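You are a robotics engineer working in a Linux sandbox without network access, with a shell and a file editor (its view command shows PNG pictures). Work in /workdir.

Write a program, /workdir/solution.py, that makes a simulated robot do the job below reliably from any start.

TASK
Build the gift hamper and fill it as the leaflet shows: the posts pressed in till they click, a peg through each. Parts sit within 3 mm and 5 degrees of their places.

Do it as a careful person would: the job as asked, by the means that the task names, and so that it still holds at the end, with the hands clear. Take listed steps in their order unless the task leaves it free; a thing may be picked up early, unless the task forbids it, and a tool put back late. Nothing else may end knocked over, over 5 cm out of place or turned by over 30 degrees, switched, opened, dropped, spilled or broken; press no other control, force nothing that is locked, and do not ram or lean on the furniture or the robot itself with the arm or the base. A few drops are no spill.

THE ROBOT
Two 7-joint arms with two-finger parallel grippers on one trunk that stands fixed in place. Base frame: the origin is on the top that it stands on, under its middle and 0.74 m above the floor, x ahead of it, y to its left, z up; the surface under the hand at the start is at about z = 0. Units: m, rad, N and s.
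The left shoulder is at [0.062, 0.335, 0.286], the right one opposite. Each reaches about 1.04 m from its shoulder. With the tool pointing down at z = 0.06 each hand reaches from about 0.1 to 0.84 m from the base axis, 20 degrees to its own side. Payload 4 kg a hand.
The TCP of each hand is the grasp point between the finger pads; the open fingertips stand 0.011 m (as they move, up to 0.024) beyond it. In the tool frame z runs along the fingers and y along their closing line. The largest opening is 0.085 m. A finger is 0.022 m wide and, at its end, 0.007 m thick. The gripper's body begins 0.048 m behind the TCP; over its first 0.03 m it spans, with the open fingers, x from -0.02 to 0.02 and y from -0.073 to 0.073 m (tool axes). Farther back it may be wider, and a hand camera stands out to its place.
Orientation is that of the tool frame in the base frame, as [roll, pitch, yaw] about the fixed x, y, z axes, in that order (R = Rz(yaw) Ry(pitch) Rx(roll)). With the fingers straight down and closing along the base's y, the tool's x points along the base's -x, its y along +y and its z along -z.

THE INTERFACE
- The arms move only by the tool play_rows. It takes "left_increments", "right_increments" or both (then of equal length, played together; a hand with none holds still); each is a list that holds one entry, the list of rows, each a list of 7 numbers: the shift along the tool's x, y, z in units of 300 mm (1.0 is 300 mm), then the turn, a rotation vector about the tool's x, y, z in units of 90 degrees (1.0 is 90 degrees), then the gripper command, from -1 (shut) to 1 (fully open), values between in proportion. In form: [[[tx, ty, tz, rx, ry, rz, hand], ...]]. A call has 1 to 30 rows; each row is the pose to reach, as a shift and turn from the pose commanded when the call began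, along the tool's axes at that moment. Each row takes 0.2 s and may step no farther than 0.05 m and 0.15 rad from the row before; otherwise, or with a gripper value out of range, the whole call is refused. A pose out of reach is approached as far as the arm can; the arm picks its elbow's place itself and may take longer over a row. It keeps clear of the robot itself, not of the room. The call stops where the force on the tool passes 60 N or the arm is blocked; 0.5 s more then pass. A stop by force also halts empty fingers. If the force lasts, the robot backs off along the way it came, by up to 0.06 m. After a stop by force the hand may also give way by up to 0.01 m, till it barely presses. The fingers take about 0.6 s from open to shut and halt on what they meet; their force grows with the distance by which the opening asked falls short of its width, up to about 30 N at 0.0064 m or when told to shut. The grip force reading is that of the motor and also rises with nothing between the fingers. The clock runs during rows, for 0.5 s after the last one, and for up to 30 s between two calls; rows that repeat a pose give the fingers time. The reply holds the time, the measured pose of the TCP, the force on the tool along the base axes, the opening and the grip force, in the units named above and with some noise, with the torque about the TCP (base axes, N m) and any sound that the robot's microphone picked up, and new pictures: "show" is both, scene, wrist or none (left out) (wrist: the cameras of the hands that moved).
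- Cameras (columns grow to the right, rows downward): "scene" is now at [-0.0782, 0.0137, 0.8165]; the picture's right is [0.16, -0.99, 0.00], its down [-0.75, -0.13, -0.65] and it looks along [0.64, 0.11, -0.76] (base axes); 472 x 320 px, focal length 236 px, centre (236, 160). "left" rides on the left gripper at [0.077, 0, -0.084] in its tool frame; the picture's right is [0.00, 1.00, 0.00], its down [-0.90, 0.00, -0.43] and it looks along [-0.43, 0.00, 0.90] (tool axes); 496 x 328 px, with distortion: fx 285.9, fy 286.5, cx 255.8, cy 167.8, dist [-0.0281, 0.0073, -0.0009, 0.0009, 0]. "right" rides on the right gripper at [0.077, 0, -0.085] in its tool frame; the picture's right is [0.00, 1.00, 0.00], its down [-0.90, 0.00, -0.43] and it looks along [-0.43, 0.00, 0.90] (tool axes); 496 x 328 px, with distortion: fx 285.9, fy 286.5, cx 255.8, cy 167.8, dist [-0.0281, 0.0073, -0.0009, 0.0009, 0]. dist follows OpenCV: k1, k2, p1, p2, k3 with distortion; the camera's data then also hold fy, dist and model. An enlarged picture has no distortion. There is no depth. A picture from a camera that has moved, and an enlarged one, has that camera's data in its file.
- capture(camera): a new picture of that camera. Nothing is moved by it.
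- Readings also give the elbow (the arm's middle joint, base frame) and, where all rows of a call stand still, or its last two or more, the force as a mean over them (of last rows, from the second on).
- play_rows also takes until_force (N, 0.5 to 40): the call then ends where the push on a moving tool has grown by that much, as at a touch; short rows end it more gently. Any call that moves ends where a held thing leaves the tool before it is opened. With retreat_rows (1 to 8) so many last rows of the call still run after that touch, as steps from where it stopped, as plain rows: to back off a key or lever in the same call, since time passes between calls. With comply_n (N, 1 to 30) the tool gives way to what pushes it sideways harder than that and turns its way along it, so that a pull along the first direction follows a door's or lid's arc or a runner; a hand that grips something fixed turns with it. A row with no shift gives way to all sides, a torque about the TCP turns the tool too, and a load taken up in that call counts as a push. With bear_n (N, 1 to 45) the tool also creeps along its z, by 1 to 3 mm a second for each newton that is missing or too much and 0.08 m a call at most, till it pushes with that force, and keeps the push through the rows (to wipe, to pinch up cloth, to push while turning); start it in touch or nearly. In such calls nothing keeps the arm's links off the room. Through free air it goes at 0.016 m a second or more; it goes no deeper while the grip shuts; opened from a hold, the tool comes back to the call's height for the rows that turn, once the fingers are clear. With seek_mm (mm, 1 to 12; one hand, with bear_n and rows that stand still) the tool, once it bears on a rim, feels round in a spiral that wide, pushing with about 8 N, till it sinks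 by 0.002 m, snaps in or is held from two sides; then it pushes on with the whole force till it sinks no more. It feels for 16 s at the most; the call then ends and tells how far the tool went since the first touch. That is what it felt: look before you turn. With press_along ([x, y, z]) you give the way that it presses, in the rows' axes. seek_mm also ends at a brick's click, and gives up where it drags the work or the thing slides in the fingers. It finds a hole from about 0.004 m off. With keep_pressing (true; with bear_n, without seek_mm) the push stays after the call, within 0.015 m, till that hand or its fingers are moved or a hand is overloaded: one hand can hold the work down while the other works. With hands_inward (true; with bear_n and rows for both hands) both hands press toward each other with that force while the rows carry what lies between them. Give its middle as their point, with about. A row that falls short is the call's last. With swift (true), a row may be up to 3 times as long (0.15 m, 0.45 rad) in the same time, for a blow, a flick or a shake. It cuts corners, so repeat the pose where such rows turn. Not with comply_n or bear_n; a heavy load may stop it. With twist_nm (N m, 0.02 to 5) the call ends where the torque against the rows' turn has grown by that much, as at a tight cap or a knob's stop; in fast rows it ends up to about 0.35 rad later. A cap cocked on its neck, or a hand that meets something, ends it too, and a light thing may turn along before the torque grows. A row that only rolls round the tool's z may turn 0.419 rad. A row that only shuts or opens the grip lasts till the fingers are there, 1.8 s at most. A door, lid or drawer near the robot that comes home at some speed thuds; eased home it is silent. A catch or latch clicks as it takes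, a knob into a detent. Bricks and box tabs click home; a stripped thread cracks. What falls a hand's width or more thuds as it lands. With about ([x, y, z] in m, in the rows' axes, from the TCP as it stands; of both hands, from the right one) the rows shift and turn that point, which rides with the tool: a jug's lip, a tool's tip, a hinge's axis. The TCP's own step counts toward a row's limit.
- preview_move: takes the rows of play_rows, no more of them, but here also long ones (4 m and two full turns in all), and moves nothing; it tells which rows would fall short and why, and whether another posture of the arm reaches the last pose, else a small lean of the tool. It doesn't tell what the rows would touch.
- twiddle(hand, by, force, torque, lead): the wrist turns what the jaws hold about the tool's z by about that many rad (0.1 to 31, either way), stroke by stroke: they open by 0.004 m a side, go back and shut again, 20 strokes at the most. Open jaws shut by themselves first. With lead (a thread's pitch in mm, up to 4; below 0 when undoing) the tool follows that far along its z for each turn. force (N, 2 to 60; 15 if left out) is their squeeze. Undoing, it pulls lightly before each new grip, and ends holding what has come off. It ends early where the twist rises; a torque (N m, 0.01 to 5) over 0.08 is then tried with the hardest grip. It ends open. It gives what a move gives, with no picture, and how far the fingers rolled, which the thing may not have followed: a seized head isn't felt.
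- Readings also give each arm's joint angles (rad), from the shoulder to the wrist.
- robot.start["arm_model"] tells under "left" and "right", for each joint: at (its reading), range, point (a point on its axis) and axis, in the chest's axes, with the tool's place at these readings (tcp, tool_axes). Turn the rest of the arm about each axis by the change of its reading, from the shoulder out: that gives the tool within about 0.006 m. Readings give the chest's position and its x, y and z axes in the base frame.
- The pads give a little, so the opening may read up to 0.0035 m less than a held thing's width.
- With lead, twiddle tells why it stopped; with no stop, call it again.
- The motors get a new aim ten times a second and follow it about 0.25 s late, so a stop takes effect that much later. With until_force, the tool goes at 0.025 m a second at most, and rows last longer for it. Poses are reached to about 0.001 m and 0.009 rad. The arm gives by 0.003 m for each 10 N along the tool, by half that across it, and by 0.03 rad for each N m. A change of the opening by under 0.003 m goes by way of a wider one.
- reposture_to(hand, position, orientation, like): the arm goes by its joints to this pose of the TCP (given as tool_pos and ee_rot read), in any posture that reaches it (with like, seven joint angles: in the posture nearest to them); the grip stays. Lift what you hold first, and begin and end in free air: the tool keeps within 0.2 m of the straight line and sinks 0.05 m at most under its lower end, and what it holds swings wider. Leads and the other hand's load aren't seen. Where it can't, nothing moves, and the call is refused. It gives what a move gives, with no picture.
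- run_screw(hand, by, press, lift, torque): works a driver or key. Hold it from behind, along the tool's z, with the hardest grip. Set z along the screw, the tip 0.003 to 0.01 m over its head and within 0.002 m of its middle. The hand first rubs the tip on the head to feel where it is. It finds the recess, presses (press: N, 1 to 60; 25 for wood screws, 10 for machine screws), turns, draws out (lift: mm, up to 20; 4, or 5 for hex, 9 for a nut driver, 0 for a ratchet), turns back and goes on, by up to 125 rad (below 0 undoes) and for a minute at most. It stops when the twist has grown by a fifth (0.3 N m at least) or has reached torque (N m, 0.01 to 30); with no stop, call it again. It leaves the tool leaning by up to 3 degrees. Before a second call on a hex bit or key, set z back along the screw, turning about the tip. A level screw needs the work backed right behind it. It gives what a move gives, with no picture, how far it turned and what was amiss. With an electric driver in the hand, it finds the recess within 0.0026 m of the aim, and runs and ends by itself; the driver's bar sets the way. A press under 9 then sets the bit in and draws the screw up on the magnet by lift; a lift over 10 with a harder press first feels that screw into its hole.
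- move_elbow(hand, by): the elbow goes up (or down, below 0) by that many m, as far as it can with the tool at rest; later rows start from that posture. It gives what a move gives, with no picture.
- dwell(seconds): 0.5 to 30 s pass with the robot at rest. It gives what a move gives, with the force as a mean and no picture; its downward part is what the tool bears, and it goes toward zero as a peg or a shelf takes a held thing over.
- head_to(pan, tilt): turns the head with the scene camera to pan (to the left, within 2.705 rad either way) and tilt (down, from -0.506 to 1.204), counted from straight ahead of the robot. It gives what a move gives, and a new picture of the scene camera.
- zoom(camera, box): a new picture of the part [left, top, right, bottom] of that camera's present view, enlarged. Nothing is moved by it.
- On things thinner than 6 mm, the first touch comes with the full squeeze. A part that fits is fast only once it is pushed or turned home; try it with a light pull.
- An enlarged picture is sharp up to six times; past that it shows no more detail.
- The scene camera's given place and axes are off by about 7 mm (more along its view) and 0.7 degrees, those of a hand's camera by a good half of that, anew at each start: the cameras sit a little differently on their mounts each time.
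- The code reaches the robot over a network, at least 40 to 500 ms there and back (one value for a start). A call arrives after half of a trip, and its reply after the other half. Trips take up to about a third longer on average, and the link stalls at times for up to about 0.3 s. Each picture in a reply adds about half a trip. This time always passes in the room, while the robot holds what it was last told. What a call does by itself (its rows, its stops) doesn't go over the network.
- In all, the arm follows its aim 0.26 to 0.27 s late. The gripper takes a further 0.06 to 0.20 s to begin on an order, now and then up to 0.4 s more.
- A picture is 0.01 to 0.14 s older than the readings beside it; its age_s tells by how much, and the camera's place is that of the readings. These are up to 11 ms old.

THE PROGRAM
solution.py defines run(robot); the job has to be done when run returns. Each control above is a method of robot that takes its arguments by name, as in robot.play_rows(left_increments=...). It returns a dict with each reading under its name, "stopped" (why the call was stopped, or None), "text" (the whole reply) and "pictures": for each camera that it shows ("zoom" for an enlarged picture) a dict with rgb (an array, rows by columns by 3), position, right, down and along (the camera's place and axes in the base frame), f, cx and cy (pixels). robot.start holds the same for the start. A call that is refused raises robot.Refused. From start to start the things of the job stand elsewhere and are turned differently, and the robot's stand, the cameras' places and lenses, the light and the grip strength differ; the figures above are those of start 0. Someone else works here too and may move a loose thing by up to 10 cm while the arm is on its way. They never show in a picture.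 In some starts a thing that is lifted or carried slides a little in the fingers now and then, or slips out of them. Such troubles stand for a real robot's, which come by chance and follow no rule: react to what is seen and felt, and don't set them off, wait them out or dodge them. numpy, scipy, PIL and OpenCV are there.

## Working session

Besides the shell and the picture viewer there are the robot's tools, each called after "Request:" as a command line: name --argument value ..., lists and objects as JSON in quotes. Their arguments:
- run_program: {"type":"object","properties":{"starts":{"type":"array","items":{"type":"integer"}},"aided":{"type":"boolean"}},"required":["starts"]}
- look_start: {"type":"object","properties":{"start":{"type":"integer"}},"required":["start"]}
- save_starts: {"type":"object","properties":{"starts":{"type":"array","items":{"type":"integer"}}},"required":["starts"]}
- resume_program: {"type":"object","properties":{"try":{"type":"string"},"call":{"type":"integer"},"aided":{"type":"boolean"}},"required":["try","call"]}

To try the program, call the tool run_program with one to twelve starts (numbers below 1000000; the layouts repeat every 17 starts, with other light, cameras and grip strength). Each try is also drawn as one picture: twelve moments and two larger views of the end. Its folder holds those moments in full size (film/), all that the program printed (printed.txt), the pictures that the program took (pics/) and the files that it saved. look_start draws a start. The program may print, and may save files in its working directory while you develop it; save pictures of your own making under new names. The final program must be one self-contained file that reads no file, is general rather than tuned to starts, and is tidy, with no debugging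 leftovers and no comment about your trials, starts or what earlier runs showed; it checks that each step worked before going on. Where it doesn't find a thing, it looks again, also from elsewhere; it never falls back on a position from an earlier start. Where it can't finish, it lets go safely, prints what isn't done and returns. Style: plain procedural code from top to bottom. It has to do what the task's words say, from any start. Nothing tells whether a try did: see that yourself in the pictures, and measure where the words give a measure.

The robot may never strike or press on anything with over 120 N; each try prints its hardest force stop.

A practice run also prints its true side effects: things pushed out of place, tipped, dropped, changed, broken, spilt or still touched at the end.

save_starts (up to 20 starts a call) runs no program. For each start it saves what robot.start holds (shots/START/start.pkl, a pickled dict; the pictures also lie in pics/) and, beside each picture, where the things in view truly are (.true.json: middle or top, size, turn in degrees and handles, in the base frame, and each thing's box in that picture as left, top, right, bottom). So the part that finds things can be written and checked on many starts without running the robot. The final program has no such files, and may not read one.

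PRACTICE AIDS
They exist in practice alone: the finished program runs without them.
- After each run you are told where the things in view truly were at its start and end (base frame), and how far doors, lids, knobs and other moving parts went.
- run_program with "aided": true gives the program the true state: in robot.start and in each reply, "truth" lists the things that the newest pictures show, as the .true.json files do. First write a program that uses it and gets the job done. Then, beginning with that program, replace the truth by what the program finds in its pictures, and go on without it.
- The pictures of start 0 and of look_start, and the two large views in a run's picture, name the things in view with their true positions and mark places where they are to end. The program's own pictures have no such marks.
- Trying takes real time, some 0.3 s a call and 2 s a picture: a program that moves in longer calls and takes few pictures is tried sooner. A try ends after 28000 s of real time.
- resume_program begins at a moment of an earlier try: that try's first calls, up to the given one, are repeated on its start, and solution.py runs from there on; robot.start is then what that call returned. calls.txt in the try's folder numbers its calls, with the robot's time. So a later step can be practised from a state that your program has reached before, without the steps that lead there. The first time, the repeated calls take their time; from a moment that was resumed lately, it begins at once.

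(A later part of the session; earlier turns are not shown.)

```bash
cd /workdir && cat src/60_clear.py src/65_plan.py src/68_steps.py
```

```text
# ---------------------------------------------------------------- keeping clear

def scenery(*without, kind=None):
    """The kinds and poses of the things whose place is known, but for these and for what is in a hand."""
    without += tuple(STATE[hand]["held"] for hand in HANDS)
    return [(part["kind"], part["pose"]) for part in STATE["parts"] if part["pose"] is not None
            and kind in (None, part["kind"]) and not any(part is other for other in without)]


def tool_boxes(opening):
    body = [block(46, 150, -78, -48), block(180, 130, -160, -75, 24), block(104, 104, -360, -160)]
    return np.r_[finger_boxes(opening), np.array(body) * MM]


def gap(place, boxes, other_place, other_boxes):
    """Two sets of boxes are at least this far apart; it is below zero where they overlap."""
    relative = inverse(other_place) @ place
    own = relative[:3, :3].T
    axes = np.r_[np.eye(3), own, np.cross(np.eye(3)[:, None], own[None]).reshape(9, 3)]
    lengths = norm(axes, 1)
    axes = (axes[lengths > 0.05] / lengths[lengths > 0.05, None]).T
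    distances = np.abs((apply(relative, boxes.mean(1)) @ axes)[:, None] - other_boxes.mean(1) @ axes)
    distances -= (np.ptp(boxes, axis=1) @ np.abs(own @ axes))[:, None] / 2 + np.ptp(other_boxes, axis=1) @ np.abs(axes) / 2
    return distances.max(2).min()


def lowest(place, boxes):
    return (apply(place, boxes.mean(1))[:, 2] - np.ptp(boxes, axis=1) @ np.abs(place[2, :3]) / 2).min()


def clearance(place, boxes, obstacles):
    """The least gap between these boxes and the obstacles, up to 0.05 m."""
    middles, sizes, least = apply(place, boxes.mean(1)), norm(np.ptp(boxes, axis=1), 1) / 2, 0.05
    for kind, other in obstacles:
        near = norm(middles - other[:3, 3], 1) < sizes + norm(SHAPES[kind]["corners"], 1).max() + least
        if near.any():
            least = min(least, gap(place, boxes[near], other, SHAPES[kind]["boxes"]))
    return least


def reachable(hand, target):
    """The joint angles for this pose, if there are any with which the arm's links pass the stands."""
    angles = posture(hand, target)
    if angles is None:
        return None
    shoulder, elbow, wrist = forward(hand, angles)[1][[1, 3, 5]]
    points = np.r_[np.linspace(shoulder, elbow, 22), np.linspace(elbow, wrist, 12)]
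    boxes = SHAPES["stand"]["boxes"]
    for _, stand in scenery(kind="stand"):
        local = apply(inverse(stand), points)[:, None]
        if norm(np.maximum(0, np.maximum(boxes[:, 0] - local, local - boxes[:, 1])), 2).min() < 0.05:
            return None
    return angles


def bodies(hand, place):
    """The hand and its load, with the tool at this pose."""
    part = STATE[hand]["held"]
    load = [(place @ STATE[hand]["in hand"], SHAPES[part["kind"]]["boxes"])] if part else []
    return [(place, tool_boxes(reading(hand, "opening")))] + load


def room(hand, target):
    """The least gap of the hand and its load to anything, and their height over the table."""
    own, others = bodies(hand, target), bodies(other_hand(hand), tool(other_hand(hand)))
    gaps = [clearance(*body, scenery()) for body in own] + [gap(*body, *other) for body in own for other in others]
    return min(gaps), min(lowest(*body) for body in own)


def lifted(hand, place, height):
    """The pose raised to at least this height, and drawn toward the shoulder as far as the reach needs."""
    if height > place[2, 3]:
        place = raised(place, height - place[2, 3])
    for _ in range(20):
        if reachable(hand, place) is not None or stretch(hand, place) < 0.6:
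            break
        place = moved(place, 0.006 * unit((STATE[hand]["points"][1] - apply(place, (0, 0, -WRIST))) * (1, 1, 0)))
    return place


def swing(hand, start, end):
    """The rows of a move in which each joint turns evenly, or None."""
    first, last = posture(hand, start), posture(hand, end)
    if first is None or last is None:
        return None
    trial = [forward(hand, angles)[0] for angles in np.linspace(first, last, 9)]
    steps = np.array([apart(a, b) for a, b in zip(trial, trial[1:])]) / (0.035, 0.11)
    return [forward(hand, angles)[0] for angles in np.linspace(first, last, int(8 * steps.max()) + 2)[1:-1]] + [end]


def route(hand, target):
    """Rows that take the tool to the target over all that is in the way, or None."""
    up, down = [tool(hand)], [target]
    for height in np.arange(min(up[0][2, 3], target[2, 3]), 0.46, 0.025):
        for leg in (up, down):
            top = lifted(hand, leg[0], height)
            leg += line(leg[-1], top) if apart(leg[-1], top)[0] > MM else []
        across = swing(hand, up[-1], down[-1])
        if across is not None and all(np.all(np.array(room(hand, row)) > (0.018, 0.068)) for row in up[-1:] + across):
            return up[1:] + across + down[-2::-1] if all(room(hand, row)[0] > 0 for row in down) else None
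    return None


def go(robot, hand, target):
    rows = route(hand, target)
    if rows is None:
        raise Setback("no free way was found")
    rows.append(target)
    for stage in np.array_split(rows, len(rows) // 18 + 1):
        follow(robot, hand, list(stage))
        raise_elbow(robot, hand)


def travel(robot, hand, target):
    """Takes the tool to a pose in free air, with the other arm out of the way unless it holds something."""
    other = other_hand(hand)
    if STATE["working"] == other and not STATE[other]["held"]:
        go(robot, other, PARKED[other])
    STATE["working"] = hand
    if reading(hand, "joint angles")[5] < 0 and not STATE[hand]["held"]:  # the wrist has flipped over
        go(robot, hand, PARKED[hand])
        repose(robot, hand, PARKED[hand])
    go(robot, hand, target)
    if differ(tool(hand), target, 0.012, 0.06):
        raise Setback("the arm did not get there")


PARKED = {"left": pointing_down((0.5, 0.6, 0.34), 0, 0.2), "right": pointing_down((0.5, -0.45, 0.34), 0, 0.2)}


# ---------------------------------------------------------------- choosing a grasp

HOVER = 0.06  # the hand comes and goes straight over this height
SPARE = 0.014  # the fingers are this much wider than the part when it goes from hand to hand
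LEANS = (0, 0.12, -0.12, 0.25, -0.25, 0.45, -0.45)


def grasps(spots, width, spares, leans=LEANS, yaws=(0, np.pi), strain=4.0, best_lean=0.0):
    """Grasps in a part's frame. A spot is where the fingertips reach to (mm), with what it costs;
    the fingers close across each yaw, lean along it, and come open by each spare width."""
    found = []
    for (x, y, z, cost), yaw, lean, spare in itertools.product(spots, yaws, leans, spares):
        tips = pointing_down(np.array([x, y, z + 11 * abs(np.sin(lean))]) * MM, yaw, lean)
        found.append({"pose": tips @ pose((0, 0, -tip_length(width * MM))), "width": width * MM,
                      "opening": (width + spare) * MM,
                      "cost": cost + strain * abs(lean - best_lean) + 0.5 * (spare < spares[0])})
    return found


def tray_grasps(height):
    return (grasps([(0, y, height - 20, 0) for y in (-59, 59)], 6, (20, 8), LEANS[:5])
            + grasps([(x, 0, height - 20, 1.5) for x in (-77, 77)], 6, (20, 8), LEANS[:5], (np.pi / 2, -np.pi / 2)))


def post_grasps():
    spots = [(x, 0, 1.2, abs(x - 20) / 40) for x in (-20, 0, 20, 42)]
    leans = (0.8, 0.65, 0.95, 0.5, 1.05, 0.35, 0, -0.35, -0.5)
    face_up = (grasps(spots, 34, (12, 5), leans, (np.pi,), 2.0, 0.8) + grasps(spots, 34, (12, 5), LEANS, (0,), 1.0, 3.0)
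               + grasps([(80, 0, 1.2, 2.5)], 22, (12, 5), leans, (np.pi,), 2.0, 0.8))
    return face_up + [{**grasp, "pose": turned_over("post") @ grasp["pose"]} for grasp in face_up]


def pinches(piece, widest=50):
    """Grasps from all sides on a block of a part (mm)."""
    found = []
    for frame in [flat(0, 0, 0, yaw) @ rest for rest in RESTS for yaw in (0, np.pi / 2)]:
        (left, front, bottom), (right, back, top) = np.sort(apply(frame, piece), 0)
        if back - front < widest:
            reach = min(max(0, (right - left) / 2 - 11), 65)
            spots = [((left + right) / 2 + x, (front + back) / 2, max(bottom + 1, top - 17), 1 + abs(x) / 100)
                     for x in np.linspace(-reach, reach, 1 + 2 * min(2, round(reach / 20)))]
            leans = (0, 0.4, -0.4, 0.8, -0.8)
            found += [{**grasp, "pose": inverse(frame) @ grasp["pose"]} for grasp in
                      grasps(spots, back - front, (14, 6), leans, strain=4 if top - bottom < 6 else 0.5)]
    return found


def wall_pinches(height):
    return sum((pinches(block(160, 6, 5, height, 0, 59 * side), 10) + pinches(block(6, 124, 5, height, 77 * side), 10)
                for side in (-1, 1)), [])


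def jar_pinches():
    """Grasps across the jar's body and across its ends, from all round."""
    middles = [(pointing_down((0, 0, 15 * MM), 0, lean), 47.5) for lean in np.arange(16) * np.pi / 8]
    middles += [(pose((0, 0, 21 * MM), (side * np.pi / 2, 0, 0)), 42) for side in (-1, 1)]
    return [{"pose": middle @ pose((0, 0, 8 * MM - tip_length(width * MM))), "width": width * MM,
             "opening": (width + spare) * MM, "cost": 1 + 2 * (width < 45) + 0.5 * (spare < 14)}
            for middle, width in middles for spare in (14, 5)]


BAR_GRASPS = grasps([(0, 0, 15.5, 0), (-15, 0, 15.5, 1), (15, 0, 15.5, 1)], 43, (14, 5), LEANS[:5], strain=8)
JAR_GRASPS = grasps([(0, 0, 32, 0)], 40, (14, 5), LEANS[:5], (np.pi / 2, -np.pi / 2), 8)
GRASPS = {
    "deep tray": tray_grasps(59),
    "shallow tray": tray_grasps(41),
    "long divider": grasps([(x, 0, 15, abs(x) / 20) for x in (0, -20, 20)], 4, (9,)),
    "short divider": grasps([(x, 0, 15, 0) for x in (-17, 17)], 4, (9,)),
    "plain divider": grasps([(x, 0, 11, abs(x) / 20) for x in (0, -20, 20)], 4, (9,)),
    "dark jar": JAR_GRASPS,
    "pale jar": JAR_GRASPS,
    "red bar": BAR_GRASPS,
    "green bar": BAR_GRASPS,
    "blue bar": BAR_GRASPS,
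    "lid": grasps([(0, 0, 14, 0)], 18, (14,), LEANS[:5], np.arange(4) * np.pi / 2),
    "post": post_grasps(),
    "rail": grasps([(x, 0, 2, abs(x) / 30) for x in (0, -20, 20, -45, 45)], 34, (12, 5)),
    "peg": grasps([(x, 0, 1.2, 0) for x in (-20, 20)], 9, (12, 5)),
}
PINCHES = {  # for a part that has fallen, or that is hard to reach
    "deep tray": wall_pinches(59),
    "shallow tray": wall_pinches(41),
    "long divider": pinches(block(153, 4, 0, 30)),
    "short divider": pinches(block(117, 4, 0, 30)),
    "plain divider": pinches(block(117, 4, 0, 25)),
    **dict.fromkeys(("dark jar", "pale jar"), jar_pinches()),
    **dict.fromkeys(("red bar", "green bar", "blue bar"), pinches(block(104, 43, 0, 24))),
    "lid": pinches(block(160, 124, 0, 11.5))
    + grasps([(0, 0, 14, 1)], 18, (14,), (0, 0.4, -0.4, 0.8, -0.8), np.arange(8) * np.pi / 4),
    "post": pinches(block(140, 34, 0, 12, -11)),
    "rail": pinches(block(150, 34, 0, 14)),
    "peg": pinches(block(39, 9, 0, 9), 20),
}


def turns_of(kind):
    """The ways to turn a part that leave it as it was."""
    spins = 16 if "jar" in kind else 1 if kind == "post" else 2
    rolls = 4 if kind == "peg" else 2 if kind in ("post", "rail", "plain divider") else 1
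    return [about(middle_of(kind), (2 * np.pi * roll / rolls, 0, 0)) @ flat(0, 0, 0, 2 * np.pi * spin / spins)
            for roll in range(rolls) for spin in range(spins)]


def from_above(target):
    """Whether the fingers point down well enough, and close level, to set a part down."""
    return target[2, 2] < -0.3 and abs(target[2, 1]) < 0.15


def way_out(target):
    """The direction along the fingers' faces that is the most nearly upward."""
    return unit(UP - target[2, 1] * target[:3, 1])


def effort(hand, target, opening, obstacles):
    """What it costs to bring the tool down to this pose; infinite where that cannot be done."""
    if target[2, 2] > -0.3:
        return np.inf
    boxes, places = tool_boxes(opening), [moved(target, far * way_out(target)) for far in (0, 0.01, 0.03, HOVER)]
    longest = max(stretch(hand, target), stretch(hand, places[-1]))
    if longest > REACH or lowest(target, boxes) < 0.5 * MM:
        return np.inf
    least = min(clearance(place, boxes, obstacles) for place in places)
    if least < 0.2 * MM:
        return np.inf
    postures = [reachable(hand, place) for place in (target, places[-1])]
    if any(angles is None for angles in postures):
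        return np.inf
    return (400 * max(0, 0.003 - least) + 40 * max(0, longest - 0.7) + max(0, abs(postures[0][6]) - 2.2)
            + 2 * abs(target[2, 1]))


def swayed(grasp, sway):
    """The grasp with the hand swung sideways about the lower fingertip."""
    tips = pose((0, np.sign(sway) * grasp["opening"] / 2, tip_length(grasp["width"])))
    return grasp["pose"] @ tips @ pose(turn=(sway, 0, 0)) @ inverse(tips)


def best_pick(hand, kind, place, grasp, others, sways, turns=None):
    """The cheapest way to take a part with this grasp: its cost, the part's turn and the hand's pose on it."""
    best = np.inf, None, None
    for sway, turn in itertools.product(sways, turns or turns_of(kind)):
        aim = swayed(grasp, sway)
        if 15 * abs(sway) < best[0] and clearance(place @ turn @ aim, finger_boxes(grasp["width"]), others) > 0:
            cost = 15 * abs(sway) + effort(hand, place @ turn @ aim, grasp["opening"], others + [(kind, place)])
            best = min(best, (cost, turn, aim), key=lambda option: option[0])
    return best


def put_cost(hand, goals, grasp, others):
    """The cost of bringing a part, so held, to each of these poses in turn, and of letting go at the last."""
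    return max(effort(hand, goal @ grasp["pose"], grasp["width"] + RELEASE, others) for goal in goals)


def wariness(hand, grasp):
    """What it costs more to go about it as in the step's attempts that have failed."""
    return sum(0.2 + 0.6 * (not differ(plan["pose"], grasp["pose"], 0.025, 0.25))
               for plan in STATE["attempts"] if plan["hand"] == hand)


def best_plan(kind, place, goals, others, sways=(0,), turns=None):
    """The cheapest hand and grasp that take a part from its place to the goals, or None."""
    best, limit = None, np.inf
    for grasp, hand in itertools.product(sorted(GRASPS[kind], key=lambda grasp: grasp["cost"]), HANDS):
        cost = grasp["cost"] + wariness(hand, grasp)
        if cost < limit:
            cost += put_cost(hand, goals, grasp, others)
        if cost < limit:
            pick, turn, aim = best_pick(hand, kind, place, grasp, others, sways, turns)
            if cost + pick < limit:
                limit = cost + pick
                best = {**grasp, "hand": hand, "turn": turn, "aim": aim, "cost": limit}
    return best


def is_bare(kind, place):
    """Whether the last survey showed nothing strange under and round a part at this pose."""
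    bare, frame = STATE["bare"]
    bounds = apply(inverse(frame) @ place, SHAPES[kind]["corners"])
    low, high = np.int32([bounds.min(0) - 0.03, bounds.max(0) + 0.03] / np.float64(CELL))
    return bare[low[1]:high[1], low[0]:high[0]].mean() > 0.97


def free_spots(kind, place, others, rest=np.eye(4), margin=0.03):
    """Poses on the bare table, with this side down and with room round them, the nearest first."""
    rest = pose(-middle_of(kind, rest)) @ rest
    yaws = np.arange(4 if kind == "post" or rest[2, 2] < 0.9 else 1 if "jar" in kind else 2) * np.pi / 2
    spots = [flat(x, y, -underside(kind, rest), yaw) @ rest
             for x in (0.5, 0.57, 0.64, 0.71) for y in np.arange(-0.3, 0.6, 0.06) for yaw in yaws]
    spots = [spot for spot in spots if is_bare(kind, spot) and clearance(spot, SHAPES[kind]["boxes"], others) > margin]
    return sorted(spots, key=lambda spot: apart(spot, place)[0] + 2 * abs(spot[0, 3] - 0.57))


def cheapest(options, count):
    return sorted((option for option in options if option["cost"] < np.inf), key=lambda option: option["cost"])[:count]


def all_picks(kind, place, others):
    """The plans that take the part up at all, the cheapest first."""
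    sways = (0, 0.06, -0.06) if "divider" in kind else (0, 0.08, -0.08, 0.16, -0.16, 0.24, -0.24)
    return cheapest([{**grasp, "hand": hand, "turn": turn, "aim": aim, "cost": grasp["cost"] + cost}
                     for grasp in GRASPS[kind] + PINCHES[kind] for hand in HANDS
                     for cost, turn, aim in [best_pick(hand, kind, place, grasp, others, sways)]], None)


def best_detour(kind, place, picks, goals, others, limit):
    """A spot on the table from which the part goes to its goals better, and the pick that brings it there."""
    best = None, None
    picks = [pick for pick in picks if any(from_above(spin @ pick["pose"]) for spin in turns_of(kind))][:16]
    puts = cheapest([{**grasp, "hand": hand, "cost": grasp["cost"] + put_cost(hand, goals, grasp, others)}
                     for grasp in GRASPS[kind] for hand in HANDS], 12)
    for spot in free_spots(kind, place, others) if picks and puts else ():
        if picks[0]["cost"] / 2 + puts[0]["cost"] + 0.2 > limit:
            break
        second = min(put["cost"] + best_pick(put["hand"], kind, spot, put, others, (0,))[0]
                     if put["cost"] < limit else np.inf for put in puts)
        for pick, spin in itertools.product(picks, turns_of(kind)):
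            if pick["cost"] / 2 + second < limit and from_above(spin @ pick["pose"]):
                cost = (pick["cost"] + put_cost(pick["hand"], [spot @ spin], pick, others)) / 2 + second
                if cost < limit:
                    limit, best = cost, (spot @ spin, pick)
    return best


def best_slide(kind, place, others):
    """The shift along a free straight way that brings a part to where a hand can take it, or None."""
    boxes, above, options = SHAPES[kind]["boxes"], raised(place, 0.003), []
    least = min(clearance(above, boxes, others), 0.002) - 0.0015
    for angle in yaw_of(place) + np.arange(24) * np.pi / 12:
        for far in np.arange(1, 17) * 0.01:
            shift = far * np.array([np.cos(angle), np.sin(angle), 0])
            spare = clearance(moved(above, shift), boxes, others)
            if spare < least or np.any(np.abs((place[:3, 3] + shift)[:2] - BENCH.mean(0)) > np.ptp(BENCH, axis=0) / 2 - 0.06):
                break
            options.append({"shift": shift, "cost": 0.05 * far - spare})
    return next((option["shift"] for option in cheapest(options, 36)[::3]
                 if all_picks(kind, moved(place, option["shift"]), others)), None)


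def meeting_place(holds, others):
    """A pose of the part in the air at which both hands, coming from their own sides, have these holds on it."""
    wrists = [apply(holds[hand], (0, 0, -WRIST)) for hand in HANDS]
    middle, across = sum(holds[hand][:3, 3] for hand in HANDS) / 2, unit(wrists[0] - wrists[1])
    ahead = unit(np.cross(across, sum(wrists) / 2 - middle + 0.1 * MM))
    frame = pose(middle, Rotation.from_matrix(np.c_[ahead, across, np.cross(ahead, across)]).as_rotvec())
    best, least = None, np.inf
    for (x, y), roll in itertools.product(((0.58, -0.1), (0.58, 0), (0.65, -0.05)), np.arange(-3, 5) * np.pi / 4):
        for height in (0.16, 0.22, 0.28):
            place = pose((x, y, height), (0, -roll, 0)) @ inverse(frame)
            targets = [(hand, place @ holds[hand] @ pose((0, 0, -back))) for hand in HANDS for back in (0, HOVER)]
            boxes = tool_boxes(0.06)
            if all(lowest(target, boxes) > 0.08 and clearance(target, boxes, others) > 0.04 for _, target in targets):
                postures = [reachable(hand, target) for hand, target in targets]
                if all(angles is not None for angles in postures):
                    strain = height + np.abs(np.array(postures)[:, 4:] - (0, 1.1, 0)).max(0) @ (0.1, 0.2, 0.05)
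                    best, least = (place, strain) if strain < least else (best, least)
                    break
    return best


def best_exchange(kind, picks, goals, others):
    """A plan by which one hand picks the part up and the other takes it over in the air, or None.
    If it can, the second hand holds it so that it can go straight to the goals."""
    options = []
    for hand, grasp in itertools.product(HANDS, GRASPS[kind]):
        put = put_cost(hand, goals, grasp, others)
        for pick, turn in itertools.product([pick for pick in picks if pick["hand"] != hand][:20], turns_of(kind)):
            boxes = tool_boxes(pick["width"] + SPARE), tool_boxes(grasp["width"] + SPARE)
            gaps = (gap(pick["pose"] @ pose((0, 0, -back)), boxes[0], turn @ grasp["pose"] @ pose((0, 0, -ahead)), boxes[1])
                    for back, ahead in ((0, 0), (0.025, 0), (0, 0.025), (0.05, 0), (0, 0.05)))
            least = next(gaps)
            if least > 0.005 and min(gaps) > 0.005:
                options.append({**grasp, "hand": hand, "turn": turn, "aim": grasp["pose"], "pick": pick,
                                "opening": grasp["width"] + SPARE, "direct": put < np.inf,
                                "cost": pick["cost"] + grasp["cost"] + min(put, 5) + 150 * max(0, 0.02 - least)})
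    for plan in cheapest(options, 60):
        pick = plan["pick"]
        place = meeting_place({pick["hand"]: pick["pose"], plan["hand"]: plan["turn"] @ plan["pose"]}, others)
        if place is not None:
            return {**plan, "meeting": place}
    return None




# ---------------------------------------------------------------- the leaflet

RELEASE = 0.004  # the fingers open by this much to let go
RECESS, DEEP_FLOOR, DEEP_RIM, SHALLOW_FLOOR, SHALLOW_RIM, SHOULDER = 11, 20, 70, 74, 106, 156  # heights in the hamper


def step(kind, mate, x, y, z, way, turn=np.eye(4), drop=0.0, along=-UP):
    """A part, what it goes into, its seat in the plinth's frame, how far it slides to get there and
    along what, and how far above the seat it has to be let go."""
    return {"kind": kind, "mate": mate, "seat": flat(x * MM, y * MM, z * MM) @ turn, "way": way * MM,
            "drop": drop * MM, "along": np.array(along, float)}


def nests(job):
    return "tray" in job["kind"] or job["kind"] == "lid"


ACROSS = flat(0, 0, 0, np.pi / 2)
UPRIGHT = pose((6 * MM, 0, 93 * MM), (0, -np.pi / 2, 0))
STEPS = [
    step("deep tray", "plinth", 0, 0, RECESS, 5),
    step("long divider", "deep tray", 0, 0, DEEP_FLOOR, 50),
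    step("short divider", "deep tray", 0, 0, DEEP_FLOOR, 50, ACROSS),
    step("pale jar", "deep tray", -37.5, 28.5, DEEP_FLOOR, 50),
    step("dark jar", "deep tray", 37.5, 28.5, DEEP_FLOOR, 50),
    step("dark jar", "deep tray", -37.5, -28.5, DEEP_FLOOR, 50),
    step("pale jar", "deep tray", 37.5, -28.5, DEEP_FLOOR, 50),
    step("shallow tray", "deep tray", 0, 0, DEEP_RIM - 5, 5),
    step("plain divider", "shallow tray", -25.3, 0, SHALLOW_FLOOR, 32, ACROSS),
    step("plain divider", "shallow tray", 25.3, 0, SHALLOW_FLOOR, 32, ACROSS),
    step("red bar", "shallow tray", -50.7, 0, SHALLOW_FLOOR, 32, ACROSS, drop=17.5),
    step("green bar", "shallow tray", 0, 0, SHALLOW_FLOOR, 32, ACROSS, drop=11.5),
    step("blue bar", "shallow tray", 50.7, 0, SHALLOW_FLOOR, 32, ACROSS, drop=17.5),
    step("lid", "shallow tray", 0, 0, SHALLOW_RIM - 5, 5),
    step("post", "plinth", -POST_X, 0, 4, 12, UPRIGHT),
    step("post", "plinth", POST_X, 0, 4, 12, UPRIGHT),
    step("rail", "post", 0, 0, SHOULDER, 34),
    step("peg", "post", -POST_X, 0, SHOULDER + 14.7, 31, along=(1, 0, 0)),
    step("peg", "post", POST_X, 0, SHOULDER + 14.7, 31, along=(-1, 0, 0)),
]
```

```bash
cd /workdir && cat src/70_sight.py
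```

```text
# ---------------------------------------------------------------- keeping track of the parts

LARGE = ("plinth", "deep tray", "shallow tray", "lid", "rack", "rail", "post", "red bar", "green bar", "blue bar")
SMALL = ("dark jar", "pale jar", "peg")
OUTSIDE = ("plinth", "deep tray", "shallow tray", "lid", "post", "rail")  # what shows of the hamper
LOOKOUTS = ([("right", pointing_down((0.58, y, 0.34), 0, 0.38)) for y in (0.0, -0.28)]
            + [("left", pointing_down((0.58, y, 0.34), 0, 0.38)) for y in (0.52, 0.26)],
            [("right", pointing_down((0.6, y, 0.25), 0, 0.25)) for y in (-0.38, -0.14)]
            + [("left", pointing_down((0.6, y, 0.25), 0, 0.25)) for y in (0.6, 0.38, 0.12)])
VANTAGES = ((0.45, 0), (0.15, 1.3), (0.15, -1.3), (0.85, 0), (0.1, 0), (0.5, -1.1), (0.5, 1.1), (0.85, 0.9), (0.85, -0.9),
            (1.1, 0), (-0.15, 0), (-0.15, -1.3), (-0.15, 1.3), (-0.4, 0), (-0.4, 0.9), (-0.4, -0.9))  # lean and spin


def look_from(robot, hand, place, *things):
    travel(robot, hand, place)
    set_opening(robot, hand, FULL_OPENING)
    return look(robot, hand, *things)


def first_survey(robot):
    """Looks the table over, finds the parts, and finds how the cameras sit on the hands."""
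    find_stands(as_view("scene", robot.start["pictures"]["scene"]))
    views = []
    for hand, place in LOOKOUTS[0][2], LOOKOUTS[0][0]:
        repose(robot, hand, place)
    for hand, place in LOOKOUTS[0]:
        follow(robot, hand, line(tool(hand), place) + [place])
        views.append(look(robot, hand))
    for view in views[::2]:
        read_mat(view)
        seat_camera(view)
    detect(views, LARGE)
    STATE["working"] = "left"
    close = [look_from(robot, hand, place) for _, plinth in scenery(kind="plinth")
             for hand in HANDS for place in vantages(hand, plinth[:3, 3], 0.27)[:4]]
    found = [part for part in STATE["parts"] if part["pose"] is not None and part["kind"] in LARGE]
    for part, place in zip(found, fit_mounts([(part["kind"], part["pose"]) for part in found], views + close)):
        part["pose"] = place
    detect(views, SMALL)
    detect_dividers(views)
    map_bare_table(views)


def map_bare_table(views):
    """Notes where the table shows only its mat or things that are known."""
    layers = [np.maximum(share(view, "mat"), 1 - unexplained({**view, "blockers": []}, scenery())) for view in views]
    plans, frames = zip(*(plan_view(view, layer, 0, BENCH.mean(0), 0, 0.65) for view, layer in zip(views, layers)))
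    STATE["bare"] = np.max(plans, 0) > 0.4, frames[0]


def survey(robot, lookouts):
    """Looks the table over again: forgets what is no longer there, and seeks what is missing."""
    views = [look_from(robot, hand, place) for hand, place in lookouts]
    for part in STATE["parts"]:
        if part["pose"] is not None and not part["built"] and part["kind"] != "stand":
            kind, place, others = part["kind"], part["pose"], scenery(part)
            if not lies_flat(kind, place):
                lose(part, place)
            elif any(visible(kind, place, view, others) > 0.5 for view in views):
                place, merit = judge(kind, place, views, others)
                part["pose"] = place if merit > 0.15 else None
    if built():
        find_hamper(views)
    detect(views, LARGE)
    detect(views, SMALL)
    detect_dividers(views)
    for part in STATE["parts"] if built() else ():
        if part["pose"] is None:
            hunt(robot, part, views)
    map_bare_table(views)


def vantages(hand, point, distance):
    """The poses from which the hand sees the point from above and from round about, with its wrist at ease."""
    way = point - STATE[hand]["points"][1]
    found = []
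    for lean, spin in VANTAGES:
        turn = pointing_down((0, 0, 0), np.arctan2(way[1], way[0]), lean) @ flat(0, 0, 0, spin)
        camera = turn @ STATE[hand]["mount"]
        place = moved(turn, point - distance * camera[:3, 2] - camera[:3, 3])
        angles = reachable(hand, place)
        if (angles is not None and abs(angles[4]) < 0.7 and angles[5] > 0.33
                and clearance(place, tool_boxes(FULL_OPENING), scenery()) > 0.025):
            found.append(place)
    return found


def look_round(robot, point, distance, count, *things):
    """Pictures of the point from several sides; those that show the hamper are made to agree on it."""
    options = [(hand, vantages(hand, point, distance + more)[:count])
               for more in (0, 0.05) for hand in (STATE["working"], other_hand(STATE["working"]))]
    hand, places = max(options, key=lambda option: len(option[1]))
    views = [look_from(robot, hand, place, *things) for place in places]
    if len(views) < 2:
        raise Setback("no arm can look there")
    for number, view in enumerate(view for view in views if visible("hamper", hamper(), view, scenery(*built())) > 0.6):
        place, support = fit_hamper([view], 0.002)
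        if support > 0.5 and number:
            view["tool"] = hamper() @ inverse(place) @ view["tool"]
        elif support > 0.5:
            put_hamper(place)
    return views


def hunt(robot, part, views):
    """Seeks a part that may lie anyhow: where the survey's pictures hint at it, and where it was lost."""
    kind, least = part["kind"], 0.1
    hints = [] if part["lost at"] is None else [part["lost at"]]
    guess, merit = locate(kind, views, BENCH, scenery(), hints)
    spots = [middle_of(kind, guess)] * bool(merit > 0.04)
    for lost_at in [middle_of(kind, hint) * (1, 1, 0.5) for hint in hints]:
        spots += [lost_at] * all(norm((spot - lost_at)[:2]) > 0.06 for spot in spots)
    for spot in spots:
        close = look_round(robot, spot, 0.27, 4)
        for hint in hints:
            place, support = fit(kind, hint, close, (0.002, 0.002, 0.002, 0.02, 0.02, 0.02), scenery(part))
            if support > 0.72 and colour_match(kind, place, close[0], scenery(part)) > 0.5:
                part["pose"] = settle(kind, place, close)
                return
        place, merit = locate(kind, close, spot[:2] + [[-0.12], [0.12]], scenery(part), hints + [guess])
        place, support = fit(kind, place, close, (0.001, 0.001, 0.001, 0.015, 0.015, 0.015), scenery(part))
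        if merit > least and support > 0.4:
            part["pose"], least = settle(kind, place, close), merit
        if least > 0.25:
            break


def seen_well(kind, place, support, view, others):
    return support > 0.55 or support > 0.35 and colour_match(kind, place, view, others) > 0.3


def sight(robot, hand, part, spread):
    """Measures a loose part anew; it counts as missing if it is not there."""
    kind, place, others = part["kind"], part["pose"], scenery(part)
    view = look(robot, hand, (kind, place))
    free = 0 if lies_flat(kind, place) else np.array((0, 0, 0.001, 0.015, 0.015, 0))
    place, support = fit(kind, place, [view], np.add(level(spread, 10 * spread), free), others)
    plain = lies_flat(kind, part["pose"]) and SHAPES[kind]["colour"] in ("bamboo", "rosewood")
    if not seen_well(kind, place, support, view, others) or plain and support < 0.6:
        if part["doubted"] or support > 0.35 or not lies_flat(kind, part["pose"]):
            lose(part, part["pose"])
        part.update(pose=None, doubted=True)
        raise Setback(f"the {kind} is not where it was")
    part["pose"] = place


def fit_simply(kind, place, view, spreads, others, frame=None):
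    """The fit with the narrowest of the spreads, unless a wider one explains the picture clearly better."""
    best = None, -1, False
    for spread in spreads:
        found, support = fit(kind, place, [view], spread, others, frame)
        if support > best[1] + 0.07:
            best = found, support, spread is not spreads[0]
    return best


def sight_load(robot, hand):
    """Measures how the part lies in the fingers; returns the picture, with the part masked."""
    view, kind = look(robot, hand), STATE[hand]["held"]["kind"]
    bare = {**view, "blockers": view["blockers"][:1]}
    downward = np.arctan2(*-view["tool"][2, [0, 2]])
    pads = view["tool"] @ pose((0, 0, tip_length(reading(hand, "opening")) - 0.007), (0, downward, 0))
    swing_of = 0.5 if "divider" in kind else 15  # a divider is seen on edge, which hides its swing
    spreads = [(0.0007, 0.0004, 0.0005, 0.004, 0.005, 0.004)] + [
        (0.0014, 0.0004, slide, 0.008, swing_of * slide, 0.006) for slide in (0.002, 0.006)]
    place, support, slid = fit_simply(kind, view["tool"] @ STATE[hand]["settled"], bare, spreads, scenery(), pads)
    if not seen_well(kind, place, support, bare, []):
        raise Setback(f"the {kind} does not lie in the fingers as it should")
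    STATE[hand]["in hand"] = inverse(view["tool"]) @ place
    if slid:
        STATE[hand]["settled"] = STATE[hand]["in hand"]
    view["blockers"] = blockers(hand, view["tool"])
    view["clear"] = cv2.erode(unexplained(view, []), np.ones((7, 7)))
    return view


def built(*kinds):
    return [part for part in STATE["parts"] if part["built"] and (part["kind"] in kinds or not kinds)]


def hamper():
    return built("plinth")[0]["pose"]


def put_hamper(place):
    for part in built():
        part["pose"] = place @ part["play"] @ part["seat"]


def seat_of(job):
    """Where the step's part belongs, as the part that it goes into lies."""
    return hamper() @ built(job["mate"])[0]["play"] @ job["seat"]


def add_to_hamper(part, job, views):
    """Notes the part as built in, measures how the trays and the lid lie within their play, and draws the hamper anew."""
    part.update(built=True, seat=job["seat"], play=built(job["mate"])[0]["play"])
    stack = built("plinth", "deep tray", "shallow tray", "lid")
    places = [fit(piece["kind"], piece["pose"], views, level(0.0007, 0.005), scenery(piece))[0] for piece in stack]
    for piece, place in zip(stack, places):
        play = inverse(places[0]) @ place @ inverse(piece["seat"])
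        piece["play"] = flat(*play[:2, 3], 0, yaw_of(play))
    put_hamper(places[0])
    draw_hamper()


def draw_hamper():
    pieces = [(piece["kind"], piece["play"] @ piece["seat"]) for piece in built(*OUTSIDE)]
    model = {key: np.concatenate([apply(at, SHAPES[kind][key]) for kind, at in pieces])
             for key in ("points", "skin", "corners")}
    model.update({key: np.concatenate([SHAPES[kind][key] @ at[:3, :3].T for kind, at in pieces])
                  for key in ("tangents", "outward")})
    SHAPES["hamper"] = {**model, "pieces": pieces}


def level_hamper():
    return flat(*hamper()[:2, 3], 0, yaw_of(hamper()))


def find_hamper(views):
    """Seeks the hamper round its last place, if it is no longer there."""
    view = max(views, key=lambda view: visible("hamper", hamper(), view) - apart(view["tool"], hamper())[0])
    others = scenery(*built(*OUTSIDE))
    place, support = fit("hamper", level_hamper(), [view], level(0.004, 0.03), others)
    if support < 0.6:
        shifts = np.linspace(-0.1, 0.1, 9)
        starts = [moved(level_hamper(), (x, y, 0)) @ flat(0, 0, 0, yaw)
                  for x in shifts for y in shifts for yaw in (-0.25, 0, 0.25)]
        fits = [fit("hamper", start, [view], level(0.01, 0.09)) for start in starts if visible("hamper", start, view) > 0.6]
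        place, support = max(fits + [(place, support)], key=lambda result: result[1])
    if support > 0.45:
        put_hamper(place)


def fit_hamper(views, spread):
    return fit("hamper", level_hamper(), views, (spread, spread, 0.0005, 0.002, 0.002, 6 * spread), scenery(*built(*OUTSIDE)))


def sight_hamper(views, spread, least=0.55):
    """Measures the hamper anew as a whole."""
    place, support = fit_hamper(views, spread)
    if support < least:
        raise Setback("the hamper is not where it was")
    put_hamper(place)


def overview(robot, hand, target):
    """A picture of the whole hamper; if the arm allows, from over this pose of the hand, or little turned from it."""
    turns = [hamper() @ flat(0, 0, 0, turn) @ inverse(hamper()) for turn in (0, 0.5, -0.5, 1, -1, 1.57, -1.57, 3.14)]
    places = (lifted(hand, turn @ target @ pose((0.025, 0, 0)), max(target[2, 3] + 0.1, 0.2)) for turn in turns)
    for place in itertools.chain(places, vantages(hand, apply(hamper(), 0.06 * UP), 0.3)):
        if (visible("hamper", hamper(), {**STATE[hand]["whole view"], "tool": place}) > 0.92
                and reachable(hand, place) is not None and clearance(place, tool_boxes(FULL_OPENING), scenery()) > 0.01):
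            return look_from(robot, hand, place, ("hamper", hamper()), ("hamper", raised(hamper(), 0.06)))
    return look_round(robot, hamper()[:3, 3], 0.3, 2)[0]


def sight_seat(views, job):
    """Where the step's part has to go, by the very parts that it goes into."""
    mates = built(job["mate"])
    if job["kind"] == "peg":
        mates = [min(mates, key=lambda mate: apart(mate["seat"], job["seat"])[0])]
    spread = (0.0007, 0.0007, 0.0004, 0.001, 0.001, 0.005)
    places = [fit(mate["kind"], mate["pose"], views, spread, scenery(mate))[0] for mate in mates]
    if job["kind"] == "rail":
        first, second = (apply(place, POST_TOP) for place in places)
        way = (second - first) * np.sign((second - first) @ hamper()[:3, 0])
        return flat(*(first + second)[:2] / 2, seat_of(job)[2, 3], np.arctan2(way[1], way[0]))
    return places[0] @ inverse(mates[0]["seat"]) @ job["seat"]


def offsets_of(part, job):
    """How far the part's corners are from their places, along the hamper's axes.
    A part that looks alike when turned is turned to suit."""
    seat, bounds = seat_of(job), SHAPES[part["kind"]]["corners"]
    turned = [part["pose"] @ turn for turn in turns_of(part["kind"])]
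    part["pose"] = min(turned, key=lambda place: apart(place, seat)[1])
    return (apply(part["pose"], bounds) - apply(seat, bounds)) @ hamper()[:3, :3]


def miss_of(part, job):
    """How far the part's middle is from its place, or its corners stand above theirs.
    A tray or the lid is only down when it is in its place, so its height counts for more."""
    offsets = offsets_of(part, job)
    return max(norm(offsets.mean(0)[:2]) * (0.55 if nests(job) else 1), offsets[:, 2].max())


def fit_seated(kind, seat, views, others):
    """The part's pose and support: in its seat, unless some pose near that explains the pictures clearly better."""
    place, support = fit(kind, seat, views, (0.0015, 0.0015, 0.0003, 0.002, 0.002, 0.015), others)
    for first, wide in itertools.product(range(len(views)), (0.002, 0.005)):
        spread = (wide, wide, 0.004, 0.035, 0.035, 10 * wide)
        amiss, backing = fit(kind, raised(seat, 0.002), views[first:] + views[:first], spread, others)
        if backing > support + 0.1:
            place, support = amiss, backing
    return place, support


def sight_seated(robot, part, job):
    """Measures, from several sides, a part that was let go in its seat; returns the pictures."""
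    kind = part["kind"]
    views = look_round(robot, middle_of(kind, seat_of(job)), 0.24, 3, ("hamper", hamper()), (kind, part["pose"]))
    sight_hamper(views, 0.001, 0.4)
    place, support = fit_seated(kind, seat_of(job), views, scenery(part))
    if not seen_well(kind, place, support, views[0], scenery(part)):
        lose(part, part["pose"])
        raise Setback(f"the {kind} is not seen in its place")
    part["pose"] = place
    return views
```

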